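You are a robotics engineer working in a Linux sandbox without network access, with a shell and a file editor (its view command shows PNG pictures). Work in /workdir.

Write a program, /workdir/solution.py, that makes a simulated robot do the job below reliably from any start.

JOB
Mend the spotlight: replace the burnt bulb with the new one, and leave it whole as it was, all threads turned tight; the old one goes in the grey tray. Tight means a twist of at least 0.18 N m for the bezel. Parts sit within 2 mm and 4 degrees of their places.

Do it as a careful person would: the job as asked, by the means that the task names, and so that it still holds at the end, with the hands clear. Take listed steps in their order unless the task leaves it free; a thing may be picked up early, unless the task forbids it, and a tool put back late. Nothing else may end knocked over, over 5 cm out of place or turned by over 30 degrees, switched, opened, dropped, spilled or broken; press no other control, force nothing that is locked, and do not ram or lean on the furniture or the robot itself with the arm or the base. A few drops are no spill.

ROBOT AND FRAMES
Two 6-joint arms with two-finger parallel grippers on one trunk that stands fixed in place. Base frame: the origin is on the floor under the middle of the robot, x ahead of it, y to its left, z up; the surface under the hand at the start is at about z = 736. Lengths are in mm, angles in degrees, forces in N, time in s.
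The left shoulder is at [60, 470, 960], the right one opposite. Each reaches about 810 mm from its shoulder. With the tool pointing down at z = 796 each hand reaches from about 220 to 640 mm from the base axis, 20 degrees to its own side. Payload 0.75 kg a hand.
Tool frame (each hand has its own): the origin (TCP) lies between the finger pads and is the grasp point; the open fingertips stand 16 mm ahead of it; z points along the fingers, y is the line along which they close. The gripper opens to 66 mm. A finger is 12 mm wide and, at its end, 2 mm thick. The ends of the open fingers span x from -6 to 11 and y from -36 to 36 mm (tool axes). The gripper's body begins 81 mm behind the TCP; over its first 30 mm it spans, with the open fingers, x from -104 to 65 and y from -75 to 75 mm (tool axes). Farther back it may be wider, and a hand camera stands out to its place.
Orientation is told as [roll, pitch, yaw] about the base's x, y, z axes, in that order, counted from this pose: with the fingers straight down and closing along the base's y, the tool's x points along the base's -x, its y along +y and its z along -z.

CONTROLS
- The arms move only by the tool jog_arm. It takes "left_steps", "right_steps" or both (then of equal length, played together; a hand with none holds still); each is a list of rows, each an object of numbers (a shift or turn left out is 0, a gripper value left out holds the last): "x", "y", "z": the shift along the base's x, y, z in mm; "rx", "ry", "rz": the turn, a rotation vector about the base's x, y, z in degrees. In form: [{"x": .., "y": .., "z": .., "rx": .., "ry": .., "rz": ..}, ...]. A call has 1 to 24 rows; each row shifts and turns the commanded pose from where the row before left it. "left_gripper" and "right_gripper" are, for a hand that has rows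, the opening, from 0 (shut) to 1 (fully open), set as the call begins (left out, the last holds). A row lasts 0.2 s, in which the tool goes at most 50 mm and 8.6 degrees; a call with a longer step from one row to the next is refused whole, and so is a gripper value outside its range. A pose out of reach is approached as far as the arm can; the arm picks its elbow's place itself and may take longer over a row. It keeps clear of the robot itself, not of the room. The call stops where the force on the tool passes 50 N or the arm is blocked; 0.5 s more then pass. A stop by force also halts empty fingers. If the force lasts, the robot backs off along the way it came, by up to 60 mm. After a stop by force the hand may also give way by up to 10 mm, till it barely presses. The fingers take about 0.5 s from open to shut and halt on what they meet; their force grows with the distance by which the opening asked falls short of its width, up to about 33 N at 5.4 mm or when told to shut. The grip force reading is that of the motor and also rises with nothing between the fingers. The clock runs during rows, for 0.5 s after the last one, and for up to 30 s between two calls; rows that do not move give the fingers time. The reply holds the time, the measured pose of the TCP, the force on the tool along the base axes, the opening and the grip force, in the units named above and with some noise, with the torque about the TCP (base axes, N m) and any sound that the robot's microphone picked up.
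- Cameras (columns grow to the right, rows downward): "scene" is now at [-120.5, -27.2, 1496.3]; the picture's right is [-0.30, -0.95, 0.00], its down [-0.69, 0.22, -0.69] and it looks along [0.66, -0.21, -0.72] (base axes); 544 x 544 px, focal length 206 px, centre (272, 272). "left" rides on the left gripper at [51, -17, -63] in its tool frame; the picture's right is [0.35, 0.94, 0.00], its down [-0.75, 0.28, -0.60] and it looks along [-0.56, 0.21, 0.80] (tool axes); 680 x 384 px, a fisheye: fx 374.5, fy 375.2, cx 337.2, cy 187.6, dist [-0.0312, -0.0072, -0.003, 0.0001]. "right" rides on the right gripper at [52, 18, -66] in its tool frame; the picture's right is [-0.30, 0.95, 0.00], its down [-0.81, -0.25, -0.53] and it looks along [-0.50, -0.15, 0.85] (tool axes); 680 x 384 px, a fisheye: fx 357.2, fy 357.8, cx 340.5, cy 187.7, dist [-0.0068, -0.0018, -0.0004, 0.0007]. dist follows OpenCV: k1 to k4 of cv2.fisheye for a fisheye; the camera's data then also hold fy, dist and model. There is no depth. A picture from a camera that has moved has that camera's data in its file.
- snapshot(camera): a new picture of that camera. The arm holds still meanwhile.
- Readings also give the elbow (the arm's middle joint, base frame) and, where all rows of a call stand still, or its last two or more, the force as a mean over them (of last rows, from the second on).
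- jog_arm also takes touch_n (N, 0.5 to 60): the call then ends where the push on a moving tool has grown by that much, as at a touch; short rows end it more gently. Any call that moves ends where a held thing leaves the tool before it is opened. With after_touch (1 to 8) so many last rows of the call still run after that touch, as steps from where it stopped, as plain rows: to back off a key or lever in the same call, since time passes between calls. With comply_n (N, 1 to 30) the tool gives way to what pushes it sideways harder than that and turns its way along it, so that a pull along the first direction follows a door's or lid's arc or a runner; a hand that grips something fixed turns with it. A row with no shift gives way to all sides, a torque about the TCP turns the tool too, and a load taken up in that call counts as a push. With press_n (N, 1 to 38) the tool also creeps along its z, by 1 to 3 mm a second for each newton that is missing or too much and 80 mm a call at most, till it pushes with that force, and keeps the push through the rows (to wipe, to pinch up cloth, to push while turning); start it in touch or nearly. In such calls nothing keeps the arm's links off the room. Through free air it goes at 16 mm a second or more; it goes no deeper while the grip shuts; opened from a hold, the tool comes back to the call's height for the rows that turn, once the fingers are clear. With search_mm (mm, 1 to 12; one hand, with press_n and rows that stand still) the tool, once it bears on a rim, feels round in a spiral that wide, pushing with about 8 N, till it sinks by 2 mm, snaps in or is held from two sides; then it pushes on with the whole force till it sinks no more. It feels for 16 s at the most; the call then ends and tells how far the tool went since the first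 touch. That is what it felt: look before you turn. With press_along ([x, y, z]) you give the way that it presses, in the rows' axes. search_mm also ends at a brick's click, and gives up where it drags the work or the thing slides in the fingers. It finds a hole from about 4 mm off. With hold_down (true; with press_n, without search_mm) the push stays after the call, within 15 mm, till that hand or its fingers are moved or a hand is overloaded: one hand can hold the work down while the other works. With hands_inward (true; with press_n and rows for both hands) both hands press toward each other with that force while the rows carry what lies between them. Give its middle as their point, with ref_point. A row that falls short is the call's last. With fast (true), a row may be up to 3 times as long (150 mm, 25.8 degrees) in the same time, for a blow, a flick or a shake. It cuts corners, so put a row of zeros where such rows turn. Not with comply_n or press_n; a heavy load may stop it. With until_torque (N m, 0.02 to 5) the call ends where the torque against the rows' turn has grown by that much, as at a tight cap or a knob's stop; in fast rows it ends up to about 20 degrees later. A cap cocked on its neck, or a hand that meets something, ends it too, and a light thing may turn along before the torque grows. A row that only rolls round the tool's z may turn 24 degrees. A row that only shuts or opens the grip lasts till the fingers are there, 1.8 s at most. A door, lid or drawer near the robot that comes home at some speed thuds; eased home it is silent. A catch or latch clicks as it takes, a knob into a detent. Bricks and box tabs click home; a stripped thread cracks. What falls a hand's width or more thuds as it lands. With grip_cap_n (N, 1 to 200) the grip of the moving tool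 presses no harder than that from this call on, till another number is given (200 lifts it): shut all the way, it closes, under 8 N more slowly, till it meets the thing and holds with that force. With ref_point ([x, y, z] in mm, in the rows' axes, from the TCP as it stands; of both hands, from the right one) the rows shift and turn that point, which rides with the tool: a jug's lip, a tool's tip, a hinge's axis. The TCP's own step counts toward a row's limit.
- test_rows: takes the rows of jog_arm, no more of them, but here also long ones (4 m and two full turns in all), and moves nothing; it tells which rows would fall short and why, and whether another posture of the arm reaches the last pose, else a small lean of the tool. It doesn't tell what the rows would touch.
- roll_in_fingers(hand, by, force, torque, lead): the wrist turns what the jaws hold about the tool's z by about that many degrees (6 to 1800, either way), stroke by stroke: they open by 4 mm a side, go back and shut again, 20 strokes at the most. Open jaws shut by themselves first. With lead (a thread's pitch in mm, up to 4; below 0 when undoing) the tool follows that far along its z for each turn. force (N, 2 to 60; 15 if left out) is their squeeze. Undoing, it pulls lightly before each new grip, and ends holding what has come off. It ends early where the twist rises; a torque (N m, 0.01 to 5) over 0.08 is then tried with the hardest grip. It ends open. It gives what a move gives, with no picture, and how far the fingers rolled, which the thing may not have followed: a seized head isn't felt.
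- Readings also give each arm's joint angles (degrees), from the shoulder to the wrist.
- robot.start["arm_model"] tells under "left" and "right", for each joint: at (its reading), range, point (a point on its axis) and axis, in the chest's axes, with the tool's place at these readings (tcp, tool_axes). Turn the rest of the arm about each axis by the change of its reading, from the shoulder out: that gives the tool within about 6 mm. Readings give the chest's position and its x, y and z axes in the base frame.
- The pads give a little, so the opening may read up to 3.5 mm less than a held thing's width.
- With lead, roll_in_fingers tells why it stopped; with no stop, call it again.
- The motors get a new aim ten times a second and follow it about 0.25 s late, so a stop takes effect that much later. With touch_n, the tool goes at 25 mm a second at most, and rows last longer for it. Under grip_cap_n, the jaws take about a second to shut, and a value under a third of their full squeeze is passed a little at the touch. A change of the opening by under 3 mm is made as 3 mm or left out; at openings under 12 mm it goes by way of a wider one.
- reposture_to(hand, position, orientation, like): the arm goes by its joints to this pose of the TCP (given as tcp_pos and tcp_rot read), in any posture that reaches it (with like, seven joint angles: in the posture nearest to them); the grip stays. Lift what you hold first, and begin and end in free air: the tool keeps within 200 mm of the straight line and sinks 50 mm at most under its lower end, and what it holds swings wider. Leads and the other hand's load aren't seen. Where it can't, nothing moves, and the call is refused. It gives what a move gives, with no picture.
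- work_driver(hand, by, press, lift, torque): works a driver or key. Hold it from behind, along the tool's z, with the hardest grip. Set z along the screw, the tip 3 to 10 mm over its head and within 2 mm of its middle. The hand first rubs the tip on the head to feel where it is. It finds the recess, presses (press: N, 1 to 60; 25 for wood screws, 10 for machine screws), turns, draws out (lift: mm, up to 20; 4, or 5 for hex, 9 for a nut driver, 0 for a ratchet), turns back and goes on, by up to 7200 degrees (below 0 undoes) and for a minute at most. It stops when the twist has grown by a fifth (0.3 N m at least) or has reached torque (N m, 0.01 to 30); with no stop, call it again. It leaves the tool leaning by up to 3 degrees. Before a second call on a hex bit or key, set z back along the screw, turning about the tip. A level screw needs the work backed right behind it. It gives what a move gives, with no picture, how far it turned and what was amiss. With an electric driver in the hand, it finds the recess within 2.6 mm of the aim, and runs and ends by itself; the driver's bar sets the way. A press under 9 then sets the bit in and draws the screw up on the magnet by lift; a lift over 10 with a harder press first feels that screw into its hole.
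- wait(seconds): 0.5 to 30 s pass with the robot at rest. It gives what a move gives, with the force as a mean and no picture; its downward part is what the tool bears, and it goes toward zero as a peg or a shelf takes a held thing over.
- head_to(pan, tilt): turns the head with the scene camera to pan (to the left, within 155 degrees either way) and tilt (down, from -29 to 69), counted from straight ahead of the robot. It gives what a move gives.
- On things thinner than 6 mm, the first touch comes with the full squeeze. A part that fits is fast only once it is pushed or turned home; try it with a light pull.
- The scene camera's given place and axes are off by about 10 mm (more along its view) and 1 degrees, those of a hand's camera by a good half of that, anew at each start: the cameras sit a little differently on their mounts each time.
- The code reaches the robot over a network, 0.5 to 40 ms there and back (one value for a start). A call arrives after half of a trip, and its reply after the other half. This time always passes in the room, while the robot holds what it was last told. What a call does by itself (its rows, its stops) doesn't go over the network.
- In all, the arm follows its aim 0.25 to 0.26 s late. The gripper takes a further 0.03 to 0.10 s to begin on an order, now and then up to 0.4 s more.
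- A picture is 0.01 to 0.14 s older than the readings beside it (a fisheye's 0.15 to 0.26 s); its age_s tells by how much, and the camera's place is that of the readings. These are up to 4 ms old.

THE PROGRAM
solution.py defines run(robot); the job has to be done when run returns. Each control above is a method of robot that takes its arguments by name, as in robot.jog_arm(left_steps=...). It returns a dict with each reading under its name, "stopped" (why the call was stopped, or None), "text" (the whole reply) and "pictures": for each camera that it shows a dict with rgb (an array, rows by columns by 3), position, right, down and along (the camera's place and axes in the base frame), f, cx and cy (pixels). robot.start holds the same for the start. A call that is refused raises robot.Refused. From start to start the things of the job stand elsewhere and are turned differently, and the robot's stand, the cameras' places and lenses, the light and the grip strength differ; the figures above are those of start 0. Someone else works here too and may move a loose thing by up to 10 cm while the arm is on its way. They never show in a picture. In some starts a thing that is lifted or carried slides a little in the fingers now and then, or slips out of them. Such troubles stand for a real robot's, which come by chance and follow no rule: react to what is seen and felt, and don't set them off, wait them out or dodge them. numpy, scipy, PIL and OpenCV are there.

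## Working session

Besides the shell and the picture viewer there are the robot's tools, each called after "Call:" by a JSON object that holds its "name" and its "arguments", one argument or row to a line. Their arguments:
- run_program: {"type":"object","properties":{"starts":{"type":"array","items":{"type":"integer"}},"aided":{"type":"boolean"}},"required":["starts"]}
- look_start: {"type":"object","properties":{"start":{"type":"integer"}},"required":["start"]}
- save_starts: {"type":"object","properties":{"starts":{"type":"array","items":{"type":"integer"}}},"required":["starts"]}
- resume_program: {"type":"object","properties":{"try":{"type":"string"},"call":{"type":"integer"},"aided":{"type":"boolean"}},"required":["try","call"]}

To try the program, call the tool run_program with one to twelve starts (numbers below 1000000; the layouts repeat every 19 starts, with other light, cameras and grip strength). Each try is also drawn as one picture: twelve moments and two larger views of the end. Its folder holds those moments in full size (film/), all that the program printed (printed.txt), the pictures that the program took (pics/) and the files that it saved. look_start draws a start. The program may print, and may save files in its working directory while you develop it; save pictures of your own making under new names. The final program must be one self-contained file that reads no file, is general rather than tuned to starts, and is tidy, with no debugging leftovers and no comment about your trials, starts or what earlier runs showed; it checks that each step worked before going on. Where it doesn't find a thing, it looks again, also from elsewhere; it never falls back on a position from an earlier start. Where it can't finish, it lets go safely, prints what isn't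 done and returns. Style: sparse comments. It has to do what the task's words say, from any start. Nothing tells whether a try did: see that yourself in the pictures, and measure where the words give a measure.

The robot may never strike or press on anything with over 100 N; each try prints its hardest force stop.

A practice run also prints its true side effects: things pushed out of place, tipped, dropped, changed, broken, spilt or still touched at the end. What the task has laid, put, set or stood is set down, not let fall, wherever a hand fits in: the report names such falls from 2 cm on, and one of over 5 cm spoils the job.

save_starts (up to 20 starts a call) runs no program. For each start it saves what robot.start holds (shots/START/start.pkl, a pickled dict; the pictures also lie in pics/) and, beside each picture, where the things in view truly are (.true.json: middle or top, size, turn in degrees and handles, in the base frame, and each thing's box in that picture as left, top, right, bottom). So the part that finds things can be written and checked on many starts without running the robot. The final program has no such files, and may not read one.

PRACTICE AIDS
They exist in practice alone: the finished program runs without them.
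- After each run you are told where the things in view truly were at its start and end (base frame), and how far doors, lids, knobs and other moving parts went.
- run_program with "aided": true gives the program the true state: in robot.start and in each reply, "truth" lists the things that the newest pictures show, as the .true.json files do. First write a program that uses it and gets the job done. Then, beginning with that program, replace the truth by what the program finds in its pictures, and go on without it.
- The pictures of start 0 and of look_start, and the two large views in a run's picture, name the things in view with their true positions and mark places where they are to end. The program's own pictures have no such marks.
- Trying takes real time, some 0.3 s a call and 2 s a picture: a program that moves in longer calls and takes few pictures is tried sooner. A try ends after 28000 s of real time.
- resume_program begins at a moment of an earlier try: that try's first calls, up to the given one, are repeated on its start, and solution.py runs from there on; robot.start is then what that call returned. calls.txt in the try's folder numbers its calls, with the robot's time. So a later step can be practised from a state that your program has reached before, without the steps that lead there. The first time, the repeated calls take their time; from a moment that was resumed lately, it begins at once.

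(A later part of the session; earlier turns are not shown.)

Call:
{"name": "run_program", "arguments": {
  "starts": [100,101,102,103,104,105,106,107,108,109],
  "aided": true
}}

```text
start 100: the program ran to its end; ended at 1548 s after 959 calls; force stops 0; side effects: none; picture: runs/029_start100/film.png
truly, at the start (base frame, mm): new bulb middle [443.0, -165.0, 747.0], turned 81.0 degrees; reflector middle [478.0, -83.0, 803.0], turned -98.0 degrees; lens middle [478.0, -83.0, 820.0], turned -98.0 degrees; bezel middle [478.0, -83.0, 801.0], turned -98.0 degrees; grey tray top [363.0, -167.0, 740.0], turned -94.0 degrees; black plug middle [391.0, 199.0, 743.0], turned -98.0 degrees; red plug middle [430.0, 188.0, 743.0], turned -98.0 degrees; white plug middle [471.0, 194.0, 743.0], turned -98.0 degrees; lamp body middle [478.0, -83.0, 762.0], turned -98.0 degrees; yellow plug middle [512.0, 195.0, 743.0], turned -98.0 degrees; blue plug middle [550.0, 178.0, 743.0], turned -98.0 degrees; scrap tray middle [363.0, -167.0, 748.0], turned -94.0 degrees; terminal block middle [393.0, -362.0, 754.0], turned -86.0 degrees; terminal block middle [307.0, -356.0, 754.0], turned -110.0 degrees; terminal block middle [383.0, -428.0, 754.0], turned -95.0 degrees; terminal block middle [251.0, -382.0, 754.0], turned -91.0 degrees
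truly, at the end (base frame, mm): new bulb middle [477.0, -83.0, 785.0], turned -26.0 degrees; reflector middle [477.0, -83.0, 803.0], turned -102.0 degrees; lens middle [477.0, -83.0, 820.0], turned -102.0 degrees; bezel middle [478.0, -83.0, 801.0], turned -72.0 degrees; burnt bulb middle [365.0, -167.0, 751.0], turned -95.0 degrees; grey tray top [363.0, -167.0, 740.0], turned -94.0 degrees; terminal block middle [307.0, -356.0, 754.0], turned -110.0 degrees; terminal block middle [251.0, -382.0, 754.0], turned -91.0 degrees; terminal block middle [266.0, -437.0, 754.0], turned -72.0 degrees; terminal block middle [393.0, -362.0, 754.0], turned -86.0 degrees; terminal block middle [383.0, -428.0, 754.0], turned -95.0 degrees; terminal block middle [360.0, -467.0, 754.0], turned -98.0 degrees; terminal block middle [225.0, -486.0, 754.0], turned -111.0 degrees; terminal block middle [358.0, -528.0, 754.0], turned -110.0 degrees; terminal block middle [439.0, -475.0, 754.0], turned -147.0 degrees; terminal block middle [484.0, -465.0, 754.0], turned -142.0 degrees
#122 Trying again: the bezel still hangs on its thread
#427 EMULATED topple new bulb 3
#430 Trying again: the held thing left the tool
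#474 Trying again: the new bulb is not where it was
#956 The spotlight is mended.
cpu 115 real 1496 ['#947 END bezel level [ 0.6  0.2 -0.2]']

start 101: the program ran to its end; ended at 1697 s after 1015 calls; force stops 0; side effects: none; picture: runs/029_start101/film.png
truly, at the start (base frame, mm): new bulb middle [394.0, 145.0, 754.0], turned -43.0 degrees; reflector middle [447.0, 14.0, 816.0], turned -79.0 degrees; lens middle [447.0, 14.0, 835.0], turned -79.0 degrees; bezel middle [447.0, 14.0, 815.0], turned 150.0 degrees; grey tray top [415.0, -114.0, 745.0], turned -92.0 degrees; red plug middle [313.0, 254.0, 749.0], turned -79.0 degrees; white plug middle [350.0, 274.0, 749.0], turned -79.0 degrees; yellow plug middle [388.0, 288.0, 749.0], turned -79.0 degrees; scrap tray middle [415.0, -114.0, 754.0], turned -92.0 degrees; blue plug middle [429.0, 284.0, 749.0], turned -79.0 degrees; black plug middle [273.0, 252.0, 749.0], turned -79.0 degrees; lamp body middle [447.0, 14.0, 770.0], turned -79.0 degrees; terminal block middle [366.0, -311.0, 759.0], turned -79.0 degrees; lamp leaflet middle [643.0, 64.0, 874.0], turned -80.0 degrees; terminal block middle [504.0, -289.0, 759.0], turned -48.0 degrees; terminal block middle [360.0, -355.0, 759.0], turned -73.0 degrees
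truly, at the end (base frame, mm): reflector middle [447.0, 15.0, 816.0], turned -65.0 degrees; lens middle [446.0, 14.0, 835.0], turned -64.0 degrees; bezel middle [447.0, 14.0, 813.0], turned -64.0 degrees; burnt bulb middle [417.0, -109.0, 758.0], turned -84.0 degrees; grey tray top [415.0, -114.0, 745.0], turned -92.0 degrees; terminal block middle [360.0, -355.0, 759.0], turned -73.0 degrees; terminal block middle [384.0, -403.0, 759.0], turned -79.0 degrees; terminal block middle [366.0, -311.0, 759.0], turned -79.0 degrees; terminal block middle [391.0, -469.0, 759.0], turned -76.0 degrees; white plug middle [350.0, 274.0, 749.0], turned -79.0 degrees; red plug middle [313.0, 254.0, 749.0], turned -79.0 degrees; black plug middle [273.0, 252.0, 749.0], turned -79.0 degrees; yellow plug middle [388.0, 288.0, 749.0], turned -79.0 degrees; terminal block middle [444.0, -390.0, 759.0], turned -88.0 degrees; blue plug middle [429.0, 284.0, 749.0], turned -79.0 degrees; terminal block middle [459.0, -459.0, 759.0], turned -37.0 degrees
#127 Trying again: the bezel still hangs on its thread
#300 EMULATED topple bezel 3
#303 Trying again: the held thing left the tool
#1011 The spotlight is mended.
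cpu 248 real 1747 ['#1003 END bezel level [-0.4  1.3 -0. ]']

start 102: the program ran to its end; ended at 1840 s after 1069 calls; force stops 0; side effects: none; picture: runs/029_start102/film.png
truly, at the start (base frame, mm): new bulb middle [381.0, 63.0, 752.0], turned 32.0 degrees; bezel middle [487.0, 110.0, 812.0], turned -77.0 degrees; grey tray top [476.0, -32.0, 744.0], turned -85.0 degrees; lamp body middle [487.0, 110.0, 768.0], turned -77.0 degrees; red plug middle [344.0, 345.0, 747.0], turned -77.0 degrees; terminal block middle [405.0, -186.0, 757.0], turned -121.0 degrees; scrap tray middle [476.0, -32.0, 752.0], turned -85.0 degrees; white plug middle [381.0, 366.0, 747.0], turned -77.0 degrees; black plug middle [304.0, 342.0, 747.0], turned -77.0 degrees; yellow plug middle [418.0, 382.0, 747.0], turned -77.0 degrees; blue plug middle [460.0, 379.0, 747.0], turned -77.0 degrees; terminal block middle [486.0, -163.0, 757.0], turned -97.0 degrees; lamp leaflet middle [679.0, 179.0, 868.0], turned -76.0 degrees; terminal block middle [443.0, -260.0, 757.0], turned -59.0 degrees; terminal block middle [522.0, -241.0, 757.0], turned -102.0 degrees; terminal block middle [459.0, -311.0, 757.0], turned -25.0 degrees
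truly, at the end (base frame, mm): reflector middle [488.0, 110.0, 814.0], turned -78.0 degrees; lens middle [488.0, 109.0, 834.0], turned -77.0 degrees; bezel middle [487.0, 110.0, 812.0], turned 21.0 degrees; burnt bulb middle [478.0, -33.0, 757.0], turned -58.0 degrees; grey tray top [477.0, -33.0, 744.0], turned -85.0 degrees; black plug middle [304.0, 342.0, 747.0], turned -77.0 degrees; terminal block middle [391.0, -374.0, 757.0], turned -41.0 degrees; red plug middle [344.0, 345.0, 747.0], turned -77.0 degrees; white plug middle [381.0, 366.0, 747.0], turned -77.0 degrees; yellow plug middle [418.0, 382.0, 747.0], turned -77.0 degrees; terminal block middle [459.0, -311.0, 757.0], turned -25.0 degrees; blue plug middle [460.0, 379.0, 747.0], turned -77.0 degrees; terminal block middle [443.0, -260.0, 757.0], turned -59.0 degrees; terminal block middle [405.0, -186.0, 757.0], turned -121.0 degrees; terminal block middle [535.0, -293.0, 757.0], turned -74.0 degrees; terminal block middle [522.0, -241.0, 757.0], turned -102.0 degrees
#130 Trying again: the bezel still hangs on its thread
#288 EMULATED topple bezel 3
#291 Trying again: the held thing left the tool
#531 Trying again: the new bulb is not where it was
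#676 Trying again: the left arm stopped: stopped in row 6 (left hand): the held thing left the tool; the commanded pose is now the measured one
#1065 The spotlight is mended.
cpu 253 real 1898 ['#1057 END bezel level [ 1.  -0.7 -0.5]']

start 103: the program ran to its end; ended at 1182 s after 766 calls; force stops 0; side effects: none; picture: runs/029_start103/film.png
truly, at the start (base frame, mm): new bulb middle [539.0, 157.0, 750.0], turned -142.0 degrees; reflector middle [471.0, 44.0, 809.0], turned -91.0 degrees; lens middle [471.0, 44.0, 828.0], turned -91.0 degrees; bezel middle [471.0, 44.0, 809.0], turned -66.0 degrees; grey tray top [381.0, -10.0, 742.0], turned -92.0 degrees; black plug middle [351.0, 313.0, 745.0], turned -91.0 degrees; red plug middle [391.0, 307.0, 745.0], turned -91.0 degrees; scrap tray middle [381.0, -10.0, 751.0], turned -92.0 degrees; white plug middle [431.0, 319.0, 745.0], turned -91.0 degrees; terminal block middle [355.0, -220.0, 755.0], turned -120.0 degrees; yellow plug middle [471.0, 325.0, 745.0], turned -91.0 degrees; blue plug middle [511.0, 312.0, 745.0], turned -91.0 degrees; lamp body middle [471.0, 44.0, 765.0], turned -91.0 degrees; terminal block middle [464.0, -232.0, 755.0], turned -133.0 degrees; terminal block middle [339.0, -312.0, 755.0], turned -103.0 degrees; terminal block middle [458.0, -285.0, 755.0], turned -76.0 degrees
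truly, at the end (base frame, mm): new bulb middle [344.0, -118.0, 750.0], turned -7.0 degrees; reflector middle [463.0, 186.0, 753.0], turned -80.0 degrees; lens middle [463.0, 187.0, 772.0], turned -80.0 degrees; bezel middle [373.0, 153.0, 769.0], turned 48.0 degrees; burnt bulb middle [382.0, -8.0, 754.0], turned -72.0 degrees; grey tray top [382.0, -11.0, 742.0], turned -92.0 degrees; terminal block middle [269.0, -340.0, 755.0], turned -100.0 degrees; terminal block middle [338.0, -409.0, 755.0], turned -61.0 degrees; terminal block middle [339.0, -312.0, 755.0], turned -103.0 degrees; black plug middle [351.0, 313.0, 745.0], turned -91.0 degrees; terminal block middle [409.0, -415.0, 755.0], turned -81.0 degrees; terminal block middle [414.0, -373.0, 755.0], turned -79.0 degrees; red plug middle [391.0, 307.0, 745.0], turned -91.0 degrees; white plug middle [431.0, 319.0, 745.0], turned -91.0 degrees; terminal block middle [456.0, -331.0, 755.0], turned -94.0 degrees; terminal block middle [355.0, -220.0, 755.0], turned -120.0 degrees
#124 Trying again: the bezel still hangs on its thread
#439 EMULATED topple new bulb 21
#442 Trying again: the held thing left the tool
#609 Trying again: the new bulb is not where it was
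#634 Trying again: the new bulb is not where it was
#659 Trying again: the new bulb is not where it was
#684 Trying again: the new bulb is not where it was
#709 Trying again: the new bulb is not where it was
#734 Trying again: the new bulb is not where it was
#759 Trying again: the new bulb is not where it was
#762 Giving up: the new bulb did not get to its place. Not done: fitting the new bulb, closing the lamp tight, checking the tray.
cpu 106 real 1103 []

start 104: the program ran to its end; ended at 1353 s after 836 calls; force stops 0; side effects: none; picture: runs/029_start104/film.png
truly, at the start (base frame, mm): new bulb middle [568.0, 10.0, 754.0], turned -129.0 degrees; reflector middle [470.0, -120.0, 810.0], turned -99.0 degrees; lens middle [470.0, -120.0, 828.0], turned -99.0 degrees; bezel middle [470.0, -120.0, 808.0], turned -99.0 degrees; grey tray top [351.0, -234.0, 747.0], turned -97.0 degrees; black plug middle [386.0, 163.0, 750.0], turned -99.0 degrees; red plug middle [425.0, 151.0, 750.0], turned -99.0 degrees; white plug middle [466.0, 157.0, 750.0], turned -99.0 degrees; yellow plug middle [507.0, 158.0, 750.0], turned -99.0 degrees; blue plug middle [545.0, 139.0, 750.0], turned -99.0 degrees; lamp body middle [470.0, -120.0, 769.0], turned -99.0 degrees; terminal block middle [376.0, -386.0, 760.0], turned -47.0 degrees; terminal block middle [307.0, -393.0, 760.0], turned -51.0 degrees; scrap tray middle [351.0, -234.0, 756.0], turned -97.0 degrees; terminal block middle [324.0, -449.0, 760.0], turned -101.0 degrees; terminal block middle [234.0, -432.0, 760.0], turned -131.0 degrees
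truly, at the end (base frame, mm): new bulb middle [470.0, -120.0, 792.0], turned -163.0 degrees; reflector middle [471.0, -119.0, 810.0], turned -99.0 degrees; lens middle [470.0, -119.0, 828.0], turned -99.0 degrees; bezel middle [470.0, -120.0, 808.0], turned 156.0 degrees; burnt bulb middle [354.0, -234.0, 759.0], turned -100.0 degrees; grey tray top [352.0, -234.0, 747.0], turned -97.0 degrees; terminal block middle [307.0, -393.0, 760.0], turned -51.0 degrees; terminal block middle [376.0, -386.0, 760.0], turned -47.0 degrees; terminal block middle [324.0, -449.0, 760.0], turned -101.0 degrees; terminal block middle [234.0, -432.0, 760.0], turned -131.0 degrees; terminal block middle [342.0, -499.0, 760.0], turned -99.0 degrees; terminal block middle [213.0, -485.0, 760.0], turned -130.0 degrees; scrap tray middle [352.0, -234.0, 756.0], turned -97.0 degrees; terminal block middle [296.0, -544.0, 760.0], turned -91.0 degrees; terminal block middle [228.0, -554.0, 760.0], turned -95.0 degrees; terminal block middle [452.0, -511.0, 760.0], turned -49.0 degrees
#121 Trying again: the bezel still hangs on its thread
#260 EMULATED topple bezel 3
#263 Trying again: the held thing left the tool
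#833 The spotlight is mended.
cpu 153 real 1417 ['#824 END bezel level [-0.7  0.4 -0.2]']

start 105: the program ran to its end; ended at 389 s after 197 calls; force stops 0; side effects: none; picture: runs/029_start105/film.png
truly, at the start (base frame, mm): new bulb middle [447.0, 103.0, 751.0], turned -137.0 degrees; bezel middle [517.0, 84.0, 804.0], turned -89.0 degrees; grey tray top [418.0, -22.0, 744.0], turned -108.0 degrees; terminal block middle [418.0, -187.0, 758.0], turned -75.0 degrees; scrap tray middle [418.0, -22.0, 752.0], turned -108.0 degrees; terminal block middle [358.0, -255.0, 758.0], turned -101.0 degrees; terminal block middle [486.0, -210.0, 758.0], turned -85.0 degrees; terminal block middle [502.0, -263.0, 758.0], turned -61.0 degrees; terminal block middle [448.0, -304.0, 758.0], turned -95.0 degrees; black plug middle [385.0, 348.0, 747.0], turned -89.0 degrees; red plug middle [425.0, 343.0, 747.0], turned -89.0 degrees; lamp body middle [517.0, 84.0, 766.0], turned -89.0 degrees; terminal block middle [390.0, -344.0, 758.0], turned -71.0 degrees; white plug middle [465.0, 356.0, 747.0], turned -89.0 degrees; terminal block middle [540.0, -290.0, 758.0], turned -56.0 degrees; yellow plug middle [505.0, 364.0, 747.0], turned -89.0 degrees
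truly, at the end (base frame, mm): new bulb middle [447.0, 103.0, 751.0], turned -137.0 degrees; lens middle [517.0, 84.0, 824.0], turned -89.0 degrees; bezel middle [517.0, 84.0, 804.0], turned -89.0 degrees; grey tray top [418.0, -22.0, 744.0], turned -108.0 degrees; terminal block middle [385.0, -404.0, 758.0], turned -76.0 degrees; terminal block middle [390.0, -344.0, 758.0], turned -71.0 degrees; black plug middle [385.0, 348.0, 747.0], turned -89.0 degrees; terminal block middle [358.0, -255.0, 758.0], turned -101.0 degrees; red plug middle [425.0, 343.0, 747.0], turned -89.0 degrees; terminal block middle [448.0, -304.0, 758.0], turned -95.0 degrees; white plug middle [465.0, 356.0, 747.0], turned -89.0 degrees; terminal block middle [510.0, -396.0, 758.0], turned -115.0 degrees; terminal block middle [418.0, -187.0, 758.0], turned -75.0 degrees; yellow plug middle [505.0, 364.0, 747.0], turned -89.0 degrees; terminal base middle [414.0, -568.0, 790.0], turned -89.0 degrees; terminal block middle [502.0, -263.0, 758.0], turned -61.0 degrees
#193 Giving up: the bezel was not found. Not done: opening the lamp, putting the burnt bulb in the tray, fitting the new bulb, closing the lamp tight, checking the tray.
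cpu 118 real 421 []

start 106: the program ran to its end; ended at 1522 s after 946 calls; force stops 0; side effects: none; picture: runs/029_start106/film.png
truly, at the start (base frame, mm): new bulb middle [488.0, 61.0, 758.0], turned 27.0 degrees; bezel middle [499.0, -94.0, 812.0], turned 101.0 degrees; grey tray top [406.0, -217.0, 750.0], turned -117.0 degrees; terminal block middle [336.0, -337.0, 765.0], turned -59.0 degrees; black plug middle [402.0, 184.0, 753.0], turned -96.0 degrees; scrap tray middle [406.0, -217.0, 758.0], turned -117.0 degrees; red plug middle [441.0, 175.0, 753.0], turned -96.0 degrees; terminal block middle [455.0, -379.0, 765.0], turned -94.0 degrees; terminal block middle [397.0, -407.0, 765.0], turned -116.0 degrees; white plug middle [482.0, 183.0, 753.0], turned -96.0 degrees; lamp body middle [499.0, -94.0, 772.0], turned -96.0 degrees; terminal block middle [288.0, -416.0, 765.0], turned -118.0 degrees; yellow plug middle [523.0, 185.0, 753.0], turned -96.0 degrees; blue plug middle [561.0, 169.0, 753.0], turned -96.0 degrees; terminal block middle [410.0, -485.0, 765.0], turned -84.0 degrees; terminal block middle [516.0, -450.0, 765.0], turned -100.0 degrees
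truly, at the end (base frame, mm): new bulb middle [499.0, -94.0, 795.0], turned -85.0 degrees; reflector middle [499.0, -94.0, 813.0], turned -94.0 degrees; lens middle [499.0, -94.0, 831.0], turned -93.0 degrees; bezel middle [499.0, -94.0, 811.0], turned -136.0 degrees; burnt bulb middle [409.0, -214.0, 762.0], turned -130.0 degrees; grey tray top [407.0, -216.0, 750.0], turned -117.0 degrees; terminal block middle [288.0, -416.0, 765.0], turned -118.0 degrees; terminal block middle [336.0, -337.0, 765.0], turned -59.0 degrees; terminal block middle [397.0, -407.0, 765.0], turned -116.0 degrees; terminal block middle [318.0, -492.0, 765.0], turned -127.0 degrees; terminal block middle [255.0, -522.0, 765.0], turned -98.0 degrees; terminal block middle [410.0, -485.0, 765.0], turned -84.0 degrees; terminal block middle [455.0, -379.0, 765.0], turned -94.0 degrees; terminal block middle [409.0, -558.0, 765.0], turned -89.0 degrees; scrap tray middle [407.0, -216.0, 758.0], turned -117.0 degrees; terminal block middle [516.0, -450.0, 765.0], turned -100.0 degrees
#131 Trying again: the bezel still hangs on its thread
#447 EMULATED topple new bulb 3
#450 Trying again: the held thing left the tool
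#943 The spotlight is mended.
cpu 109 real 1483 ['#934 END bezel level [-0.6 -0.2  0.1]']

start 107: the program ran to its end; ended at 1496 s after 920 calls; force stops 0; side effects: none; picture: runs/029_start107/film.png
truly, at the start (base frame, mm): new bulb middle [556.0, -114.0, 744.0], turned 166.0 degrees; reflector middle [474.0, -40.0, 802.0], turned -90.0 degrees; bezel middle [474.0, -41.0, 800.0], turned -90.0 degrees; grey tray top [380.0, -152.0, 736.0], turned -95.0 degrees; scrap tray middle [380.0, -152.0, 745.0], turned -95.0 degrees; terminal block middle [313.0, -319.0, 749.0], turned -124.0 degrees; terminal block middle [435.0, -322.0, 749.0], turned -78.0 degrees; terminal block middle [445.0, -391.0, 749.0], turned -97.0 degrees; terminal block middle [377.0, -421.0, 749.0], turned -87.0 degrees; lamp body middle [474.0, -41.0, 759.0], turned -90.0 degrees; terminal block middle [298.0, -439.0, 749.0], turned -89.0 degrees; black plug middle [346.0, 225.0, 739.0], turned -90.0 degrees; terminal block middle [352.0, -485.0, 749.0], turned -100.0 degrees; red plug middle [386.0, 220.0, 739.0], turned -90.0 degrees; terminal block middle [524.0, -429.0, 749.0], turned -83.0 degrees; terminal block middle [277.0, -487.0, 749.0], turned -55.0 degrees
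truly, at the end (base frame, mm): new bulb middle [474.0, -40.0, 783.0], turned 157.0 degrees; reflector middle [474.0, -40.0, 802.0], turned -94.0 degrees; lens middle [474.0, -40.0, 820.0], turned -93.0 degrees; bezel middle [474.0, -40.0, 800.0], turned -85.0 degrees; burnt bulb middle [382.0, -151.0, 748.0], turned -107.0 degrees; grey tray top [381.0, -151.0, 736.0], turned -95.0 degrees; terminal block middle [298.0, -439.0, 749.0], turned -89.0 degrees; terminal block middle [313.0, -319.0, 749.0], turned -124.0 degrees; terminal block middle [377.0, -421.0, 749.0], turned -87.0 degrees; terminal block middle [277.0, -487.0, 749.0], turned -55.0 degrees; terminal block middle [352.0, -485.0, 749.0], turned -100.0 degrees; terminal block middle [445.0, -391.0, 749.0], turned -97.0 degrees; terminal block middle [435.0, -322.0, 749.0], turned -78.0 degrees; terminal block middle [399.0, -525.0, 749.0], turned -46.0 degrees; black plug middle [346.0, 225.0, 739.0], turned -90.0 degrees; red plug middle [386.0, 220.0, 739.0], turned -90.0 degrees
#122 Trying again: the bezel still hangs on its thread
#320 EMULATED topple bezel 3
#323 Trying again: the held thing left the tool
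#917 The spotlight is mended.
cpu 162 real 1560 ['#908 END bezel level [-0.7 -0.7  0.2]']

start 108: the program ran to its end; ended at 1566 s after 985 calls; force stops 0; side effects: none; picture: runs/029_start108/film.png
truly, at the start (base frame, mm): new bulb middle [492.0, 75.0, 743.0], turned 101.0 degrees; reflector middle [478.0, -47.0, 799.0], turned -81.0 degrees; lens middle [478.0, -47.0, 817.0], turned -81.0 degrees; bezel middle [478.0, -47.0, 797.0], turned -81.0 degrees; grey tray top [461.0, -172.0, 736.0], turned -64.0 degrees; black plug middle [311.0, 196.0, 739.0], turned -81.0 degrees; red plug middle [351.0, 197.0, 739.0], turned -81.0 degrees; white plug middle [388.0, 215.0, 739.0], turned -81.0 degrees; terminal block middle [388.0, -369.0, 748.0], turned -81.0 degrees; scrap tray middle [461.0, -172.0, 745.0], turned -64.0 degrees; terminal block middle [489.0, -343.0, 748.0], turned -119.0 degrees; yellow plug middle [427.0, 229.0, 739.0], turned -81.0 degrees; terminal block middle [395.0, -416.0, 748.0], turned -81.0 degrees; terminal block middle [462.0, -406.0, 748.0], turned -87.0 degrees; blue plug middle [468.0, 223.0, 739.0], turned -81.0 degrees; lamp body middle [478.0, -47.0, 758.0], turned -81.0 degrees
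truly, at the end (base frame, mm): new bulb middle [478.0, -46.0, 781.0], turned 133.0 degrees; reflector middle [478.0, -46.0, 799.0], turned -79.0 degrees; lens middle [479.0, -46.0, 817.0], turned -81.0 degrees; bezel middle [478.0, -47.0, 797.0], turned -155.0 degrees; burnt bulb middle [463.0, -169.0, 748.0], turned -89.0 degrees; grey tray top [461.0, -172.0, 736.0], turned -64.0 degrees; terminal block middle [388.0, -369.0, 748.0], turned -81.0 degrees; terminal block middle [395.0, -416.0, 748.0], turned -81.0 degrees; terminal block middle [430.0, -472.0, 748.0], turned -86.0 degrees; terminal block middle [462.0, -406.0, 748.0], turned -87.0 degrees; terminal block middle [489.0, -343.0, 748.0], turned -119.0 degrees; black plug middle [311.0, 196.0, 739.0], turned -81.0 degrees; white plug middle [388.0, 215.0, 739.0], turned -81.0 degrees; terminal block middle [397.0, -557.0, 748.0], turned -53.0 degrees; red plug middle [351.0, 197.0, 739.0], turned -81.0 degrees; terminal block middle [509.0, -437.0, 748.0], turned -62.0 degrees
#123 Trying again: the bezel still hangs on its thread
#458 EMULATED topple new bulb 3
#461 Trying again: the held thing left the tool
#981 The spotlight is mended.
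cpu 114 real 1509 ['#973 END bezel level [-0.6  0.7 -0.1]']

start 109: the program ran to its end; ended at 1430 s after 848 calls; force stops 0; side effects: none; picture: runs/029_start109/film.png
truly, at the start (base frame, mm): new bulb middle [486.0, 194.0, 746.0], turned 11.0 degrees; reflector middle [446.0, 73.0, 809.0], turned -92.0 degrees; lens middle [446.0, 73.0, 829.0], turned -92.0 degrees; bezel middle [446.0, 73.0, 807.0], turned -92.0 degrees; grey tray top [345.0, 186.0, 736.0], turned 177.0 degrees; lamp body middle [446.0, 73.0, 762.0], turned -92.0 degrees; terminal block middle [308.0, -183.0, 749.0], turned -110.0 degrees; terminal block middle [395.0, -206.0, 749.0], turned -74.0 degrees; white plug middle [409.0, 348.0, 740.0], turned -92.0 degrees; yellow plug middle [449.0, 353.0, 740.0], turned -92.0 degrees; red plug middle [368.0, 337.0, 740.0], turned -92.0 degrees; terminal block middle [304.0, -239.0, 749.0], turned -59.0 degrees; blue plug middle [488.0, 340.0, 740.0], turned -92.0 degrees; black plug middle [328.0, 343.0, 740.0], turned -92.0 degrees; terminal block middle [395.0, -273.0, 749.0], turned -62.0 degrees; scrap tray middle [345.0, 186.0, 745.0], turned 177.0 degrees
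truly, at the end (base frame, mm): reflector middle [447.0, 73.0, 809.0], turned -94.0 degrees; lens middle [446.0, 74.0, 829.0], turned -94.0 degrees; bezel middle [446.0, 73.0, 807.0], turned -113.0 degrees; burnt bulb middle [347.0, 185.0, 750.0], turned -90.0 degrees; grey tray top [348.0, 184.0, 736.0], turned 177.0 degrees; terminal block middle [261.0, -363.0, 749.0], turned -118.0 degrees; terminal block middle [291.0, -320.0, 749.0], turned -92.0 degrees; terminal block middle [356.0, -325.0, 749.0], turned -82.0 degrees; terminal block middle [386.0, -387.0, 749.0], turned -71.0 degrees; black plug middle [328.0, 343.0, 740.0], turned -92.0 degrees; red plug middle [368.0, 337.0, 740.0], turned -92.0 degrees; terminal block middle [304.0, -239.0, 749.0], turned -59.0 degrees; white plug middle [409.0, 348.0, 740.0], turned -92.0 degrees; terminal block middle [395.0, -273.0, 749.0], turned -62.0 degrees; terminal block middle [454.0, -420.0, 749.0], turned -97.0 degrees; yellow plug middle [449.0, 353.0, 740.0], turned -92.0 degrees
#122 Trying again: the bezel still hangs on its thread
#267 EMULATED topple bezel 3
#270 Trying again: the held thing left the tool
#845 The spotlight is mended.
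cpu 172 real 1522 ['#836 END bezel level [ 0.1  1.  -0.6]']
```

```bash
cd /workdir && head -22 runs/029_start105/dbg.txt | cut -c1-190; echo; for s in 100 101 102 103 104 106 107 108 109; do grep -m2 "seated bezel\|cocked bezel" runs/029_start$s/dbg.txt | cut -c1-160; done; echo; awk '/EMULATED/{f=1} f' runs/029_start103/dbg.txt | head -62 | cut -c1-170
```

```text
#7 spot [0.2 0. ]
#43 fingers [-0.7 -3.3  5.  -0.2 -0.   0.5] 0.82 0.35
#43 calib [-0.   0.2 -0.3  1.  -2.7  1.7 -0.2 -3.5  4.9 -0.2 -0.4  0.4] sd [0.1 0.1 0.  0.1 0.2 0.2 0.3 0.2] 1864 1553.0 0.35
#43 bezel left [526.2  80.4 775.7] [0.9 0.9 0.9] 0.84
#79 fingers [-0.5 -2.4 -0.6  0.   0.1 -0. ] 0.81 0.4
#79 calib [-0.   0.4 -0.6 -4.7  1.1 -0.9 -1.  -2.5 -0.9 -0.   0.6 -0. ] sd [0.1 0.1 0.  0.  0.2 0.1 0.3 0.2] 2234 1932.0 0.33
#79 bezel right [527.8  70.4 777.5] [0.9 0.9 0.9] 0.86
#79 search scrap tray [426.7 -24.1 740.9] d [ -99.5 -104.5   -0. ] tilt 0.0 m 0.75 err [-0.5  1.5  0.3] tt 0 old
#79 search new bulb [455.7  99.7 740.9] d [-70.5  19.3 -36.4] tilt 0.0 m 0.80 err [-0.5  0.3  0.6] tt 0 
#92 seated bezel [526.3  80.7 779.6] d [0.1 0.3 3.9] tilt 0.5 m 0.40 err [-0.2  0.3  3.9] tt 0 
#92 cocked bezel [525.   81.2 776.1] d [-1.2  0.9  0.4] tilt 2.2 m 0.53 err [-0.2  0.3  0.4] tt 0 
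#92 search bezel [522.6  87.  776.1] d [-3.6  6.6  0.4] tilt 0.0 m 0.29 err [-3.6  6.6  0.4] tt 0 
#108 search bezel [525.2  80.5 775.9] d [-1.1  0.2  0.2] tilt 0.0 m 0.54 err [-1.1  0.2  0.2] tt 0 
#124 search bezel [523.4  81.2 776.1] d [-2.9  0.9  0.4] tilt 0.0 m 0.33 err [-2.9  0.9  0.4] tt 0 
#140 search bezel [523.4  81.2 776.1] d [-2.9  0.9  0.4] tilt 0.0 m 0.33 err [-2.9  0.9  0.4] tt 0 
#161 search bezel [523.4  81.2 776.1] d [-2.9  0.9  0.4] tilt 0.0 m 0.33 err [-2.9  0.9  0.4] tt 0 
#177 search bezel [523.4  80.8 776.1] d [-2.8  0.5  0.4] tilt 0.0 m 0.35 err [-2.8  0.5  0.4] tt 0 
#193 search bezel [526.2  87.  775.8] d [-0.   6.7  0.1] tilt 0.0 m 0.31 err [-0.   6.7  0.1] tt 0 
#193 search bezel [501.2  94.6 800.8] d [-25.1  14.2  25.1] tilt 90.0 m 0.34 err [ 4.  13.4 -4. ] tt 0 
#193 PRINT Giving up: the bezel was not found. Not done: opening the lamp, putting the burnt bulb in the tray, fitting the new bulb, closing the lamp tight, checking the tray.

#91 seated bezel [473.6 -77.8 769.6] d [-0.4 -0.2  0.7] tilt 0.2 m 0.85 err [-0.3 -0.2  0.7] tt 0 
#91 cocked bezel [473.6 -77.8 769.6] d [-0.4 -0.2  0.7] tilt 0.2 m 0.85 err [-0.3 -0.2  0.7] tt 0 
#92 seated bezel [454.4  14.1 782.9] d [ 0.  -0.   0.6] tilt 0.1 m 0.82 err [ 0.1 -0.   0.6] tt 0 
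#92 cocked bezel [454.4  14.1 782.9] d [ 0.  -0.   0.6] tilt 0.1 m 0.82 err [ 0.1 -0.   0.6] tt 0 
#90 seated bezel [481.  109.8 776.6] d [-0.2 -0.3  5.2] tilt 0.9 m 0.40 err [-0.4  0.2  5.2] tt 0 
#90 cocked bezel [480.8 109.9 772.2] d [-0.5 -0.2  0.8] tilt 0.9 m 0.78 err [ 0.1 -0.2  0.8] tt 0 
#92 seated bezel [481.1  48.3 778.1] d [0.2 0.1 0.2] tilt 0.1 m 0.84 err [0.2 0.1 0.2] tt 0 
#92 cocked bezel [481.1  48.3 778.1] d [0.2 0.1 0.2] tilt 0.1 m 0.84 err [0.2 0.1 0.2] tt 0 
#90 seated bezel [ 477.3 -124.8  783. ] d [-0.  -0.1  0.4] tilt 0.3 m 0.82 err [-0.2 -0.1  0.4] tt 0 
#90 cocked bezel [ 477.3 -124.8  783. ] d [-0.  -0.1  0.4] tilt 0.3 m 0.82 err [-0.2 -0.1  0.4] tt 0 
#90 seated bezel [502.7 -95.8 782.1] d [-0.   0.   0.5] tilt 0.3 m 0.81 err [0.  0.2 0.5] tt 0 
#90 cocked bezel [502.7 -95.8 782.1] d [-0.   0.   0.5] tilt 0.3 m 0.81 err [0.  0.2 0.5] tt 0 
#91 seated bezel [467.1 -32.8 771.8] d [ 0.2 -0.1 -0.1] tilt 0.3 m 0.83 err [ 0.1 -0.  -0.1] tt 0 
#91 cocked bezel [467.1 -32.8 771.8] d [ 0.2 -0.1 -0.1] tilt 0.3 m 0.83 err [ 0.1 -0.  -0.1] tt 0 
#91 seated bezel [481.5 -53.6 768. ] d [-0.3 -0.2  0.7] tilt 0.3 m 0.82 err [-0.2 -0.3  0.7] tt 0 
#91 cocked bezel [481.5 -53.6 768. ] d [-0.3 -0.2  0.7] tilt 0.3 m 0.82 err [-0.2 -0.3  0.7] tt 0 
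#91 seated bezel [456.4  74.7 773.4] d [-0.   0.3  0.5] tilt 0.2 m 0.74 err [-0.1  0.2  0.5] tt 0 
#91 cocked bezel [456.4  74.7 773.3] d [-0.   0.3  0.4] tilt 0.2 m 0.74 err [-0.1  0.2  0.4] tt 0 

#439 PRINT EMULATED topple new bulb 21
#442 PRINT Trying again: the held thing left the tool
#449 confirm new bulb [552.7 157.1 737.6] d [ 4.5 -5.1 -0. ] tilt 0.1 m 0.03 err [153.9 -76.    0.7] tt 90 
#453 confirm new bulb [554.6 156.7 737.6] d [ 6.4 -5.6  0. ] tilt 0.1 m 0.03 err [155.8 -76.4   0.7] tt 90 
#457 confirm new bulb [552.1 165.9 737.6] d [ 3.9  3.7 -0. ] tilt 0.1 m 0.05 err [153.2 -67.2   0.7] tt 90 
#457 search new bulb [423.5  25.9 741.9] d [-124.7 -136.3    4.3] tilt 0.0 m 0.45 err [  24.6 -207.2    5. ] tt 90 
#473 search new bulb [400.9 234.3 737.8] d [-147.3   72.1    0.2] tilt 0.0 m 0.43 err [2.  1.2 0.9] tt 90 
#489 search new bulb [399.2 234.7 737.8] d [-149.    72.5    0.2] tilt 0.0 m 0.34 err [0.3 1.6 0.9] tt 90 
#506 search new bulb [399.4 234.7 737.8] d [-148.9   72.5    0.2] tilt 0.0 m 0.34 err [0.5 1.6 0.9] tt 90 
#527 search new bulb [399.2 234.7 737.8] d [-149.    72.5    0.2] tilt 0.0 m 0.34 err [0.3 1.6 0.9] tt 90 
#543 search new bulb [399.6 234.4 737.8] d [-148.6   72.1    0.2] tilt 0.0 m 0.34 err [0.7 1.2 0.9] tt 90 
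#559 search new bulb [399.6 234.4 737.8] d [-148.6   72.1    0.2] tilt 0.0 m 0.34 err [0.7 1.2 0.9] tt 90 
#559 search new bulb [391.9 225.3 750.2] d [-156.3   63.1   12.5] tilt 90.0 m 0.67 err [0.9 1.8 0.8] tt 90 
#559 confirm scrap tray [391.   -8.2 738.6] d [-0.4  0.1  0.1] tilt 0.0 m 0.63 err [-0.9 -1.3  0.2] tt 0 
#559 confirm new bulb [391.8 225.3 750.2] d [-0.1 -0.  -0. ] tilt 90.0 m 0.68 err [0.8 1.7 0.8] tt 90 
#559 confirm bezel [381.8 156.1 738. ] d [-0.  -0.   0.2] tilt 0.0 m 0.79 err [-1.2 -1.   0.1] tt 0 
#559 confirm reflector [472.  190.3 737.8] d [-0.2 -0.  -0.1] tilt 0.0 m 0.57 err [-0.9  0.2  4.2] tt 0 
#559 confirm burnt bulb [391.6  -5.2 741.9] d [-0.7  0.1  0.1] tilt 0.0 m 0.66 err [-0.3 -1.3  0.1] tt 0 
#559 plan new bulb inf None
#559 plan new bulb 24.86 ('left', 66, 50, array([ 355.2, -114.2,  737.9]))
#567 confirm new bulb [391.8 225.5 750.2] d [ 0.1  0.2 -0. ] tilt 90.0 m 0.51 err [0.9 2.  0.8] tt 90 
#573 shut [0.3 0.1 0.8] [-0.1 -0.1 -0.2] w 22.4 Tz -0.14
#575 confirm new bulb [391.6 225.3 750.1] d [-0.4 -0.1 -0. ] tilt 90.0 m 0.55 err [ 0.6  1.8 -0.2] tt 90 
#581 hold same new bulb [ 356.  -114.1  758.4] d [ 0.6 -0.3  0.3] tilt 28.1 m 0.54 err [ 1.8 -1.4  3.1] tt 152 
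#581 hold free new bulb [ 351.8 -110.6  760.1] d [-3.5  3.2  1.9] tilt 19.9 m 0.47 err [-3.1  3.5  5.5] tt 152 
#583 down [ 0.3 -1.7 -1. ] [-0.3 -0.3  0. ] w 22.4 Tz 0.0
#591 confirm new bulb [ 356.2 -117.2  737.9] d [ 1. -3.  0.] tilt 0.0 m 0.69 err [ 2.3 -3.3 -0. ] tt 180 
#591 confirm scrap tray [391.7  -7.8 738.6] d [ 0.7  0.4 -0. ] tilt 0.0 m 0.65 err [-0.2 -0.9  0.2] tt 0 
#591 confirm new bulb [ 356.2 -117.2  737.9] d [-0.  0.  0.] tilt 0.0 m 0.69 err [ 2.3 -3.3  0. ] tt 180 
#591 confirm bezel [375.8 150.1 738. ] d [-6. -6.  0.] tilt 0.0 m 0.00 err [-7.2 -7.   0.1] tt 0 
#596 confirm bezel [381.7 156.2 738. ] d [-0.1  0.1 -0. ] tilt 0.0 m 0.85 err [-1.2 -0.9  0. ] tt 0 
#596 confirm reflector [471.5 190.5 737.8] d [-0.5  0.2 -0. ] tilt 0.0 m 0.53 err [-1.4  0.4  4.2] tt 0 
#596 confirm burnt bulb [392.7  -5.  741.9] d [1.  0.1 0. ] tilt 0.0 m 0.79 err [ 0.8 -1.2  0.1] tt 0 
#596 plan new bulb 8.5 ('left', 36, -63, array([480.3,  49. , 777.6]))
#605 neck [ 0.2 -0.1  0. ] 0.63 true [-0.4 -0.2]
#609 confirm new bulb [ 356.4 -117.3  737.9] d [ 0.2 -0.1  0. ] tilt 0.0 m 0.38 err [ 2.5 -3.4  0. ] tt 180 
#609 PRINT Trying again: the new bulb is not where it was
#616 confirm new bulb [ 356.2 -117.3  737.9] d [-0.  -0.1  0. ] tilt 0.0 m 0.66 err [ 2.2 -3.4  0. ] tt 180 
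#616 confirm scrap tray [391.8  -7.7 738.6] d [0.1 0.1 0. ] tilt 0.0 m 0.67 err [-0.1 -0.8  0.2] tt 0 
#616 confirm new bulb [ 356.1 -117.3  737.9] d [-0.  0.  0.] tilt 0.0 m 0.66 err [ 2.2 -3.4  0. ] tt 180 
#616 confirm bezel [375.7 150.2 738. ] d [-6. -6.  0.] tilt 0.0 m 0.00 err [-7.2 -6.9  0. ] tt 0 
#621 confirm bezel [381.8 156.2 738. ] d [ 0.1 -0.  -0. ] tilt 0.0 m 0.86 err [-1.1 -0.9  0. ] tt 0 
#621 confirm reflector [471.6 190.5 737.8] d [ 0.1  0.  -0. ] tilt 0.0 m 0.52 err [-1.3  0.4  4.2] tt 0 
#621 confirm burnt bulb [392.7  -5.  742. ] d [-0.   0.1  0. ] tilt 0.0 m 0.78 err [ 0.8 -1.1  0.1] tt 0 
#621 plan new bulb 8.5 ('left', 36, -63, array([480.5,  48.9, 777.6]))
#630 neck [ 0.1 -0.3 -0. ] 0.61 true [-0.3 -0.5]
#634 confirm new bulb [ 356.5 -117.5  737.9] d [ 0.4 -0.2  0. ] tilt 0.0 m 0.39 err [ 2.6 -3.6  0. ] tt 180 
#634 PRINT Trying again: the new bulb is not where it was
#641 confirm new bulb [ 356.1 -117.5  737.9] d [-0.1 -0.3  0. ] tilt 0.0 m 0.67 err [ 2.1 -3.6  0. ] tt 180 
#641 confirm scrap tray [391.7  -8.1 738.6] d [-0.  -0.4  0. ] tilt 0.0 m 0.65 err [-0.2 -1.2  0.2] tt 0 
#641 confirm new bulb [ 356.  -117.5  737.9] d [-0. -0.  0.] tilt 0.0 m 0.67 err [ 2.1 -3.6  0. ] tt 180 
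#641 confirm bezel [375.8 150.2 738. ] d [-6. -6.  0.] tilt 0.0 m 0.00 err [-7.1 -6.9  0. ] tt 0 
#646 confirm bezel [382.  156.4 738. ] d [ 0.2  0.2 -0. ] tilt 0.0 m 0.86 err [-0.9 -0.7  0. ] tt 0 
#646 confirm reflector [471.8 190.7 737.8] d [ 0.3  0.2 -0. ] tilt 0.0 m 0.54 err [-1.1  0.6  4.2] tt 0 
#646 confirm burnt bulb [392.6  -5.3 742. ] d [-0.1 -0.4  0. ] tilt 0.0 m 0.77 err [ 0.7 -1.4  0.1] tt 0 
#646 plan new bulb 8.43 ('left', 29, -63, array([480.7,  48.6, 777.6]))
#655 neck [-0.3  0.5  0.2] 0.64 true [-0.5 -0. ]
#659 confirm new bulb [ 356.5 -116.9  737.9] d [0.4 0.6 0. ] tilt 0.0 m 0.41 err [ 2.6 -3.   0. ] tt 180 
#659 PRINT Trying again: the new bulb is not where it was
#666 confirm new bulb [ 356.  -117.2  737.9] d [-0.1  0.3  0. ] tilt 0.0 m 0.66 err [ 2.1 -3.3  0. ] tt 180 
#666 confirm scrap tray [391.6  -7.8 738.6] d [-0.2  0.3 -0. ] tilt 0.0 m 0.67 err [-0.3 -0.9  0.2] tt 0 
#666 confirm new bulb [ 356.  -117.2  737.9] d [-0.  0.  0.] tilt 0.0 m 0.66 err [ 2.1 -3.3  0. ] tt 180 
```

```bash
cd /workdir/dev && python3 rep.py 029 | cut -c1-330
```

```text
== 029_start100 960
   #122 PRINT Trying again: the bezel still hangs on its thread
   #427 PRINT EMULATED topple new bulb 3
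   #430 PRINT Trying again: the held thing left the tool
   #474 PRINT Trying again: the new bulb is not where it was
   #956 PRINT The spotlight is mended.
  events: 425 new bulb tilt 40; 426 new bulb tilt 56; 428 new bulb moved [-7. 16. -6.] tilt 90; 621 new bulb tilt 33; 622 new bulb tilt 28
  lamp lift/tilt (5.0, 1, 117) F (35, 848) wiggles [0, 0, 0] twist (0.82, 0.82) ['[ 0.6  0.2 -0.2]']
   sear scr:0.73 sear new:0.39 seat bez:0.81 hold bez:0.77 seat ref:0.54 hold ref:0.55 seat bur:0.63 hold bur:0.63 neck :0.57 hold new:0.46 seat new:0.74
   final bez[0. 0. 0.] ref[-1.  0.  0.] len[-1.  0.  0.] new[-1.  0.  0.] old [2. 0. 3.]
== 029_start101 1016
   #127 PRINT Trying again: the bezel still hangs on its thread
   #300 PRINT EMULATED topple bezel 3
   #303 PRINT Trying again: the held thing left the tool
   #1011 PRINT The spotlight is mended.
  events: 298 bezel tilt 56; 301 bezel moved [ 19.  13. -15.] tilt 90; 505 bezel moved [-38. -44.   0.] tilt 90; 506 bezel moved [-8. -7.  0.] tilt 90; 765 bezel tilt 30; 772 bezel moved [-14.  35.  -9.] tilt 0
  lamp lift/tilt (2.0, 1, 122) F (38, 1010) wiggles [0, 0, 0] twist (1.29, 1.29) ['[-0.4  1.3 -0. ]']
   sear scr:0.72 sear new:0.8 seat bez:0.2 sear bez:0.16 seat ref:0.52 hold ref:0.54 seat bur:0.54 hold bur:0.55 neck :0.48 hold new:0.7 seat new:0.7 hold bez:0.67
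   final bez[ 0.  0. -2.] ref[0. 1. 0.] len[-1.  0.  0.] new[0. 1. 0.] old [2. 5. 4.]
== 029_start102 1070
   #130 PRINT Trying again: the bezel still hangs on its thread
   #288 PRINT EMULATED topple bezel 3
   #291 PRINT Trying again: the held thing left the tool
   #531 PRINT Trying again: the new bulb is not where it was
   [676 jog_arm] ['stopped in row 6 (left hand): the held thing left the tool; the commanded pose is now the measured one']
   #676 PRINT Trying again: the left arm stopped: stopped in row 6 (left hand): the held thing left the tool; the commanded pose is now the measured one
   #1065 PRINT The spotlight is mended.
  events: 286 bezel tilt 57; 289 bezel moved [-14. -12. -17.] tilt 90; 529 new bulb moved [ -7. -54.   0.] tilt 0; 666 bezel moved [-3. -6.  0.] tilt 90; 816 bezel tilt 33; 817 bezel tilt 27; 823 bezel moved [-16.  29.  -9.] tilt 0
  lamp lift/tilt (4.0, 2, 932) F (37, 391) wiggles [0, 0, 0] twist (0.9, 0.9) ['[ 1.  -0.7 -0.5]']
   sear scr:0.68 sear new:0.77 seat bez:0.18 sear bez:0.16 seat ref:0.54 hold ref:0.51 seat bur:0.59 hold bur:0.42 neck :0.51 hold new:0.67 seat new:0.71 hold bez:0.28
   final bez[0. 0. 0.] ref[1. 0. 0.] len[ 1. -1.  0.] new[0. 0. 0.] old [1. 0. 5.]
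== 029_start103 767
   #124 PRINT Trying again: the bezel still hangs on its thread
   #439 PRINT EMULATED topple new bulb 21
   #442 PRINT Trying again: the held thing left the tool
   #609 PRINT Trying again: the new bulb is not where it was
   #634 PRINT Trying again: the new bulb is not where it was
   #659 PRINT Trying again: the new bulb is not where it was
   #684 PRINT Trying again: the new bulb is not where it was
   #709 PRINT Trying again: the new bulb is not where it was
   #734 PRINT Trying again: the new bulb is not where it was
   #759 PRINT Trying again: the new bulb is not where it was
   #762 PRINT Giving up: the new bulb did not get to its place. Not done: fitting the new bulb, closing the lamp tight, checking the tray.
  events: 437 new bulb tilt 43; 438 new bulb tilt 56; 440 new bulb moved [-15.   1. -27.] tilt 90; 578 new bulb tilt 132; 579 new bulb tilt 152; 585 new bulb moved [-3.  6. -1.] tilt 180
  lamp lift/tilt (5.0, 1, 119) F (37, 138) wiggles [] twist [] []
   sear scr:0.72 sear new:0.34 seat bez:0.78 hold bez:0.81 seat ref:0.57 hold ref:0.49 seat bur:0.6 hold bur:0.42 neck :0.61 hold new:0.54
   final bez[-98. 108. -40.] ref[ -8. 141. -56.] len[ -8. 142. -56.] new[-129. -163.  -40.] old [0. 3. 3.]
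== 029_start104 837
   #121 PRINT Trying again: the bezel still hangs on its thread
   #260 PRINT EMULATED topple bezel 3
   #263 PRINT Trying again: the held thing left the tool
   #833 PRINT The spotlight is mended.
  events: 258 bezel tilt 55; 261 bezel moved [-15.  11. -15.] tilt 90; 599 bezel tilt 36; 600 bezel tilt 29; 610 bezel moved [-29. -38.  -9.] tilt 0
  lamp lift/tilt (7.0, 1, 116) F (39, 382) wiggles [0, 0, 0] twist (0.73, 0.73) ['[-0.7  0.4 -0.2]']
   sear scr:0.7 sear new:0.75 seat bez:0.22 sear bez:0.22 seat ref:0.51 hold ref:0.47 seat bur:0.65 hold bur:0.64 neck :0.56 hold new:0.5 seat new:0.73 hold bez:0.62
   final bez[0. 0. 0.] ref[1. 1. 0.] len[0. 1. 0.] new[ 0. -1.  0.] old [2. 0. 3.]
== 029_start105 198
   #193 PRINT Giving up: the bezel was not found. Not done: opening the lamp, putting the burnt bulb in the tray, fitting the new bulb, closing the lamp tight, checking the tray.
  lamp lift/tilt (0.0, 0, 194) F (34, 103) wiggles [] twist [] []
   sear scr:0.75 sear new:0.8 seat bez:0.4 sear bez:0.29
== 029_start106 947
   #131 PRINT Trying again: the bezel still hangs on its thread
   #447 PRINT EMULATED topple new bulb 3
   #450 PRINT Trying again: the held thing left the tool
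   #943 PRINT The spotlight is mended.
  events: 445 new bulb tilt 48; 446 new bulb tilt 56; 448 new bulb moved [-10.  -3.  -7.] tilt 90; 582 new bulb tilt 39; 583 new bulb tilt 28; 593 new bulb moved [-5.  8. -5.] tilt 0
  lamp lift/tilt (5.0, 1, 126) F (35, 560) wiggles [0, 0, 0] twist (0.78, 0.78) ['[-0.6 -0.2  0.1]']
   sear scr:0.71 sear new:0.36 seat bez:0.78 hold bez:0.74 seat ref:0.55 hold ref:0.48 seat bur:0.59 hold bur:0.6 neck :0.53 hold new:0.44 seat new:0.71
   final bez[ 0.  0. -1.] ref[0. 0. 0.] len[0. 0. 0.] new[0. 0. 0.] old [2. 2. 4.]
== 029_start107 921
   #122 PRINT Trying again: the bezel still hangs on its thread
   #320 PRINT EMULATED topple bezel 3
   #323 PRINT Trying again: the held thing left the tool
   #917 PRINT The spotlight is mended.
  events: 318 bezel tilt 48; 319 bezel tilt 56; 321 bezel moved [ -6. -12. -15.] tilt 90; 669 bezel tilt 43; 670 bezel tilt 29; 680 bezel moved [-25. -21.  -9.] tilt 0
  lamp lift/tilt (6.0, 1, 117) F (38, 547) wiggles [0, 0, 0] twist (0.77, 0.77) ['[-0.7 -0.7  0.2]']
   sear scr:0.64 sear new:0.78 seat bez:0.18 sear bez:0.17 seat ref:0.51 hold ref:0.48 seat bur:0.55 hold bur:0.66 neck :0.52 hold new:0.56 seat new:0.72 hold bez:0.65
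   final bez[0. 0. 0.] ref[ 0. -1.  0.] len[ 0. -1.  0.] new[0. 0. 0.] old [1. 0. 3.]
== 029_start108 986
   #123 PRINT Trying again: the bezel still hangs on its thread
   #458 PRINT EMULATED topple new bulb 3
   #461 PRINT Trying again: the held thing left the tool
   #981 PRINT The spotlight is mended.
  events: 456 new bulb tilt 49; 457 new bulb tilt 56; 459 new bulb moved [-5.  4. -7.] tilt 90; 601 new bulb tilt 51; 602 new bulb tilt 28
  lamp lift/tilt (3.0, 0, 118) F (36, 58) wiggles [0, 0, 0] twist (1.53, 1.53) ['[-0.6  0.7 -0.1]']
   sear scr:0.72 sear new:0.4 seat bez:0.8 hold bez:0.74 seat ref:0.47 hold ref:0.44 seat bur:0.53 hold bur:0.62 neck :0.52 hold new:0.47 seat new:0.72
   final bez[0. 0. 0.] ref[0. 1. 0.] len[1. 1. 0.] new[0. 1. 0.] old [2. 3. 3.]
== 029_start109 849
   #122 PRINT Trying again: the bezel still hangs on its thread
   #267 PRINT EMULATED topple bezel 3
   #270 PRINT Trying again: the held thing left the tool
   #845 PRINT The spotlight is mended.
  events: 265 bezel tilt 56; 268 bezel moved [ 12.  11. -19.] tilt 90; 616 bezel tilt 29; 626 bezel moved [-43.  24. -10.] tilt 0
  lamp lift/tilt (5.0, 1, 117) F (36, 66) wiggles [3, 0, 0] twist (0.93, 0.93) ['[ 0.1  1.  -0.6]']
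   sear scr:0.77 sear new:0.84 seat bez:0.22 sear bez:0.15 seat ref:0.54 hold ref:0.54 seat bur:0.61 hold bur:0.59 neck :0.53 hold new:0.61 seat new:0.72 hold bez:0.63
   final bez[0. 0. 0.] ref[1. 0. 0.] len[0. 1. 0.] new[0. 1. 0.] old [-1.  1.  5.]
```

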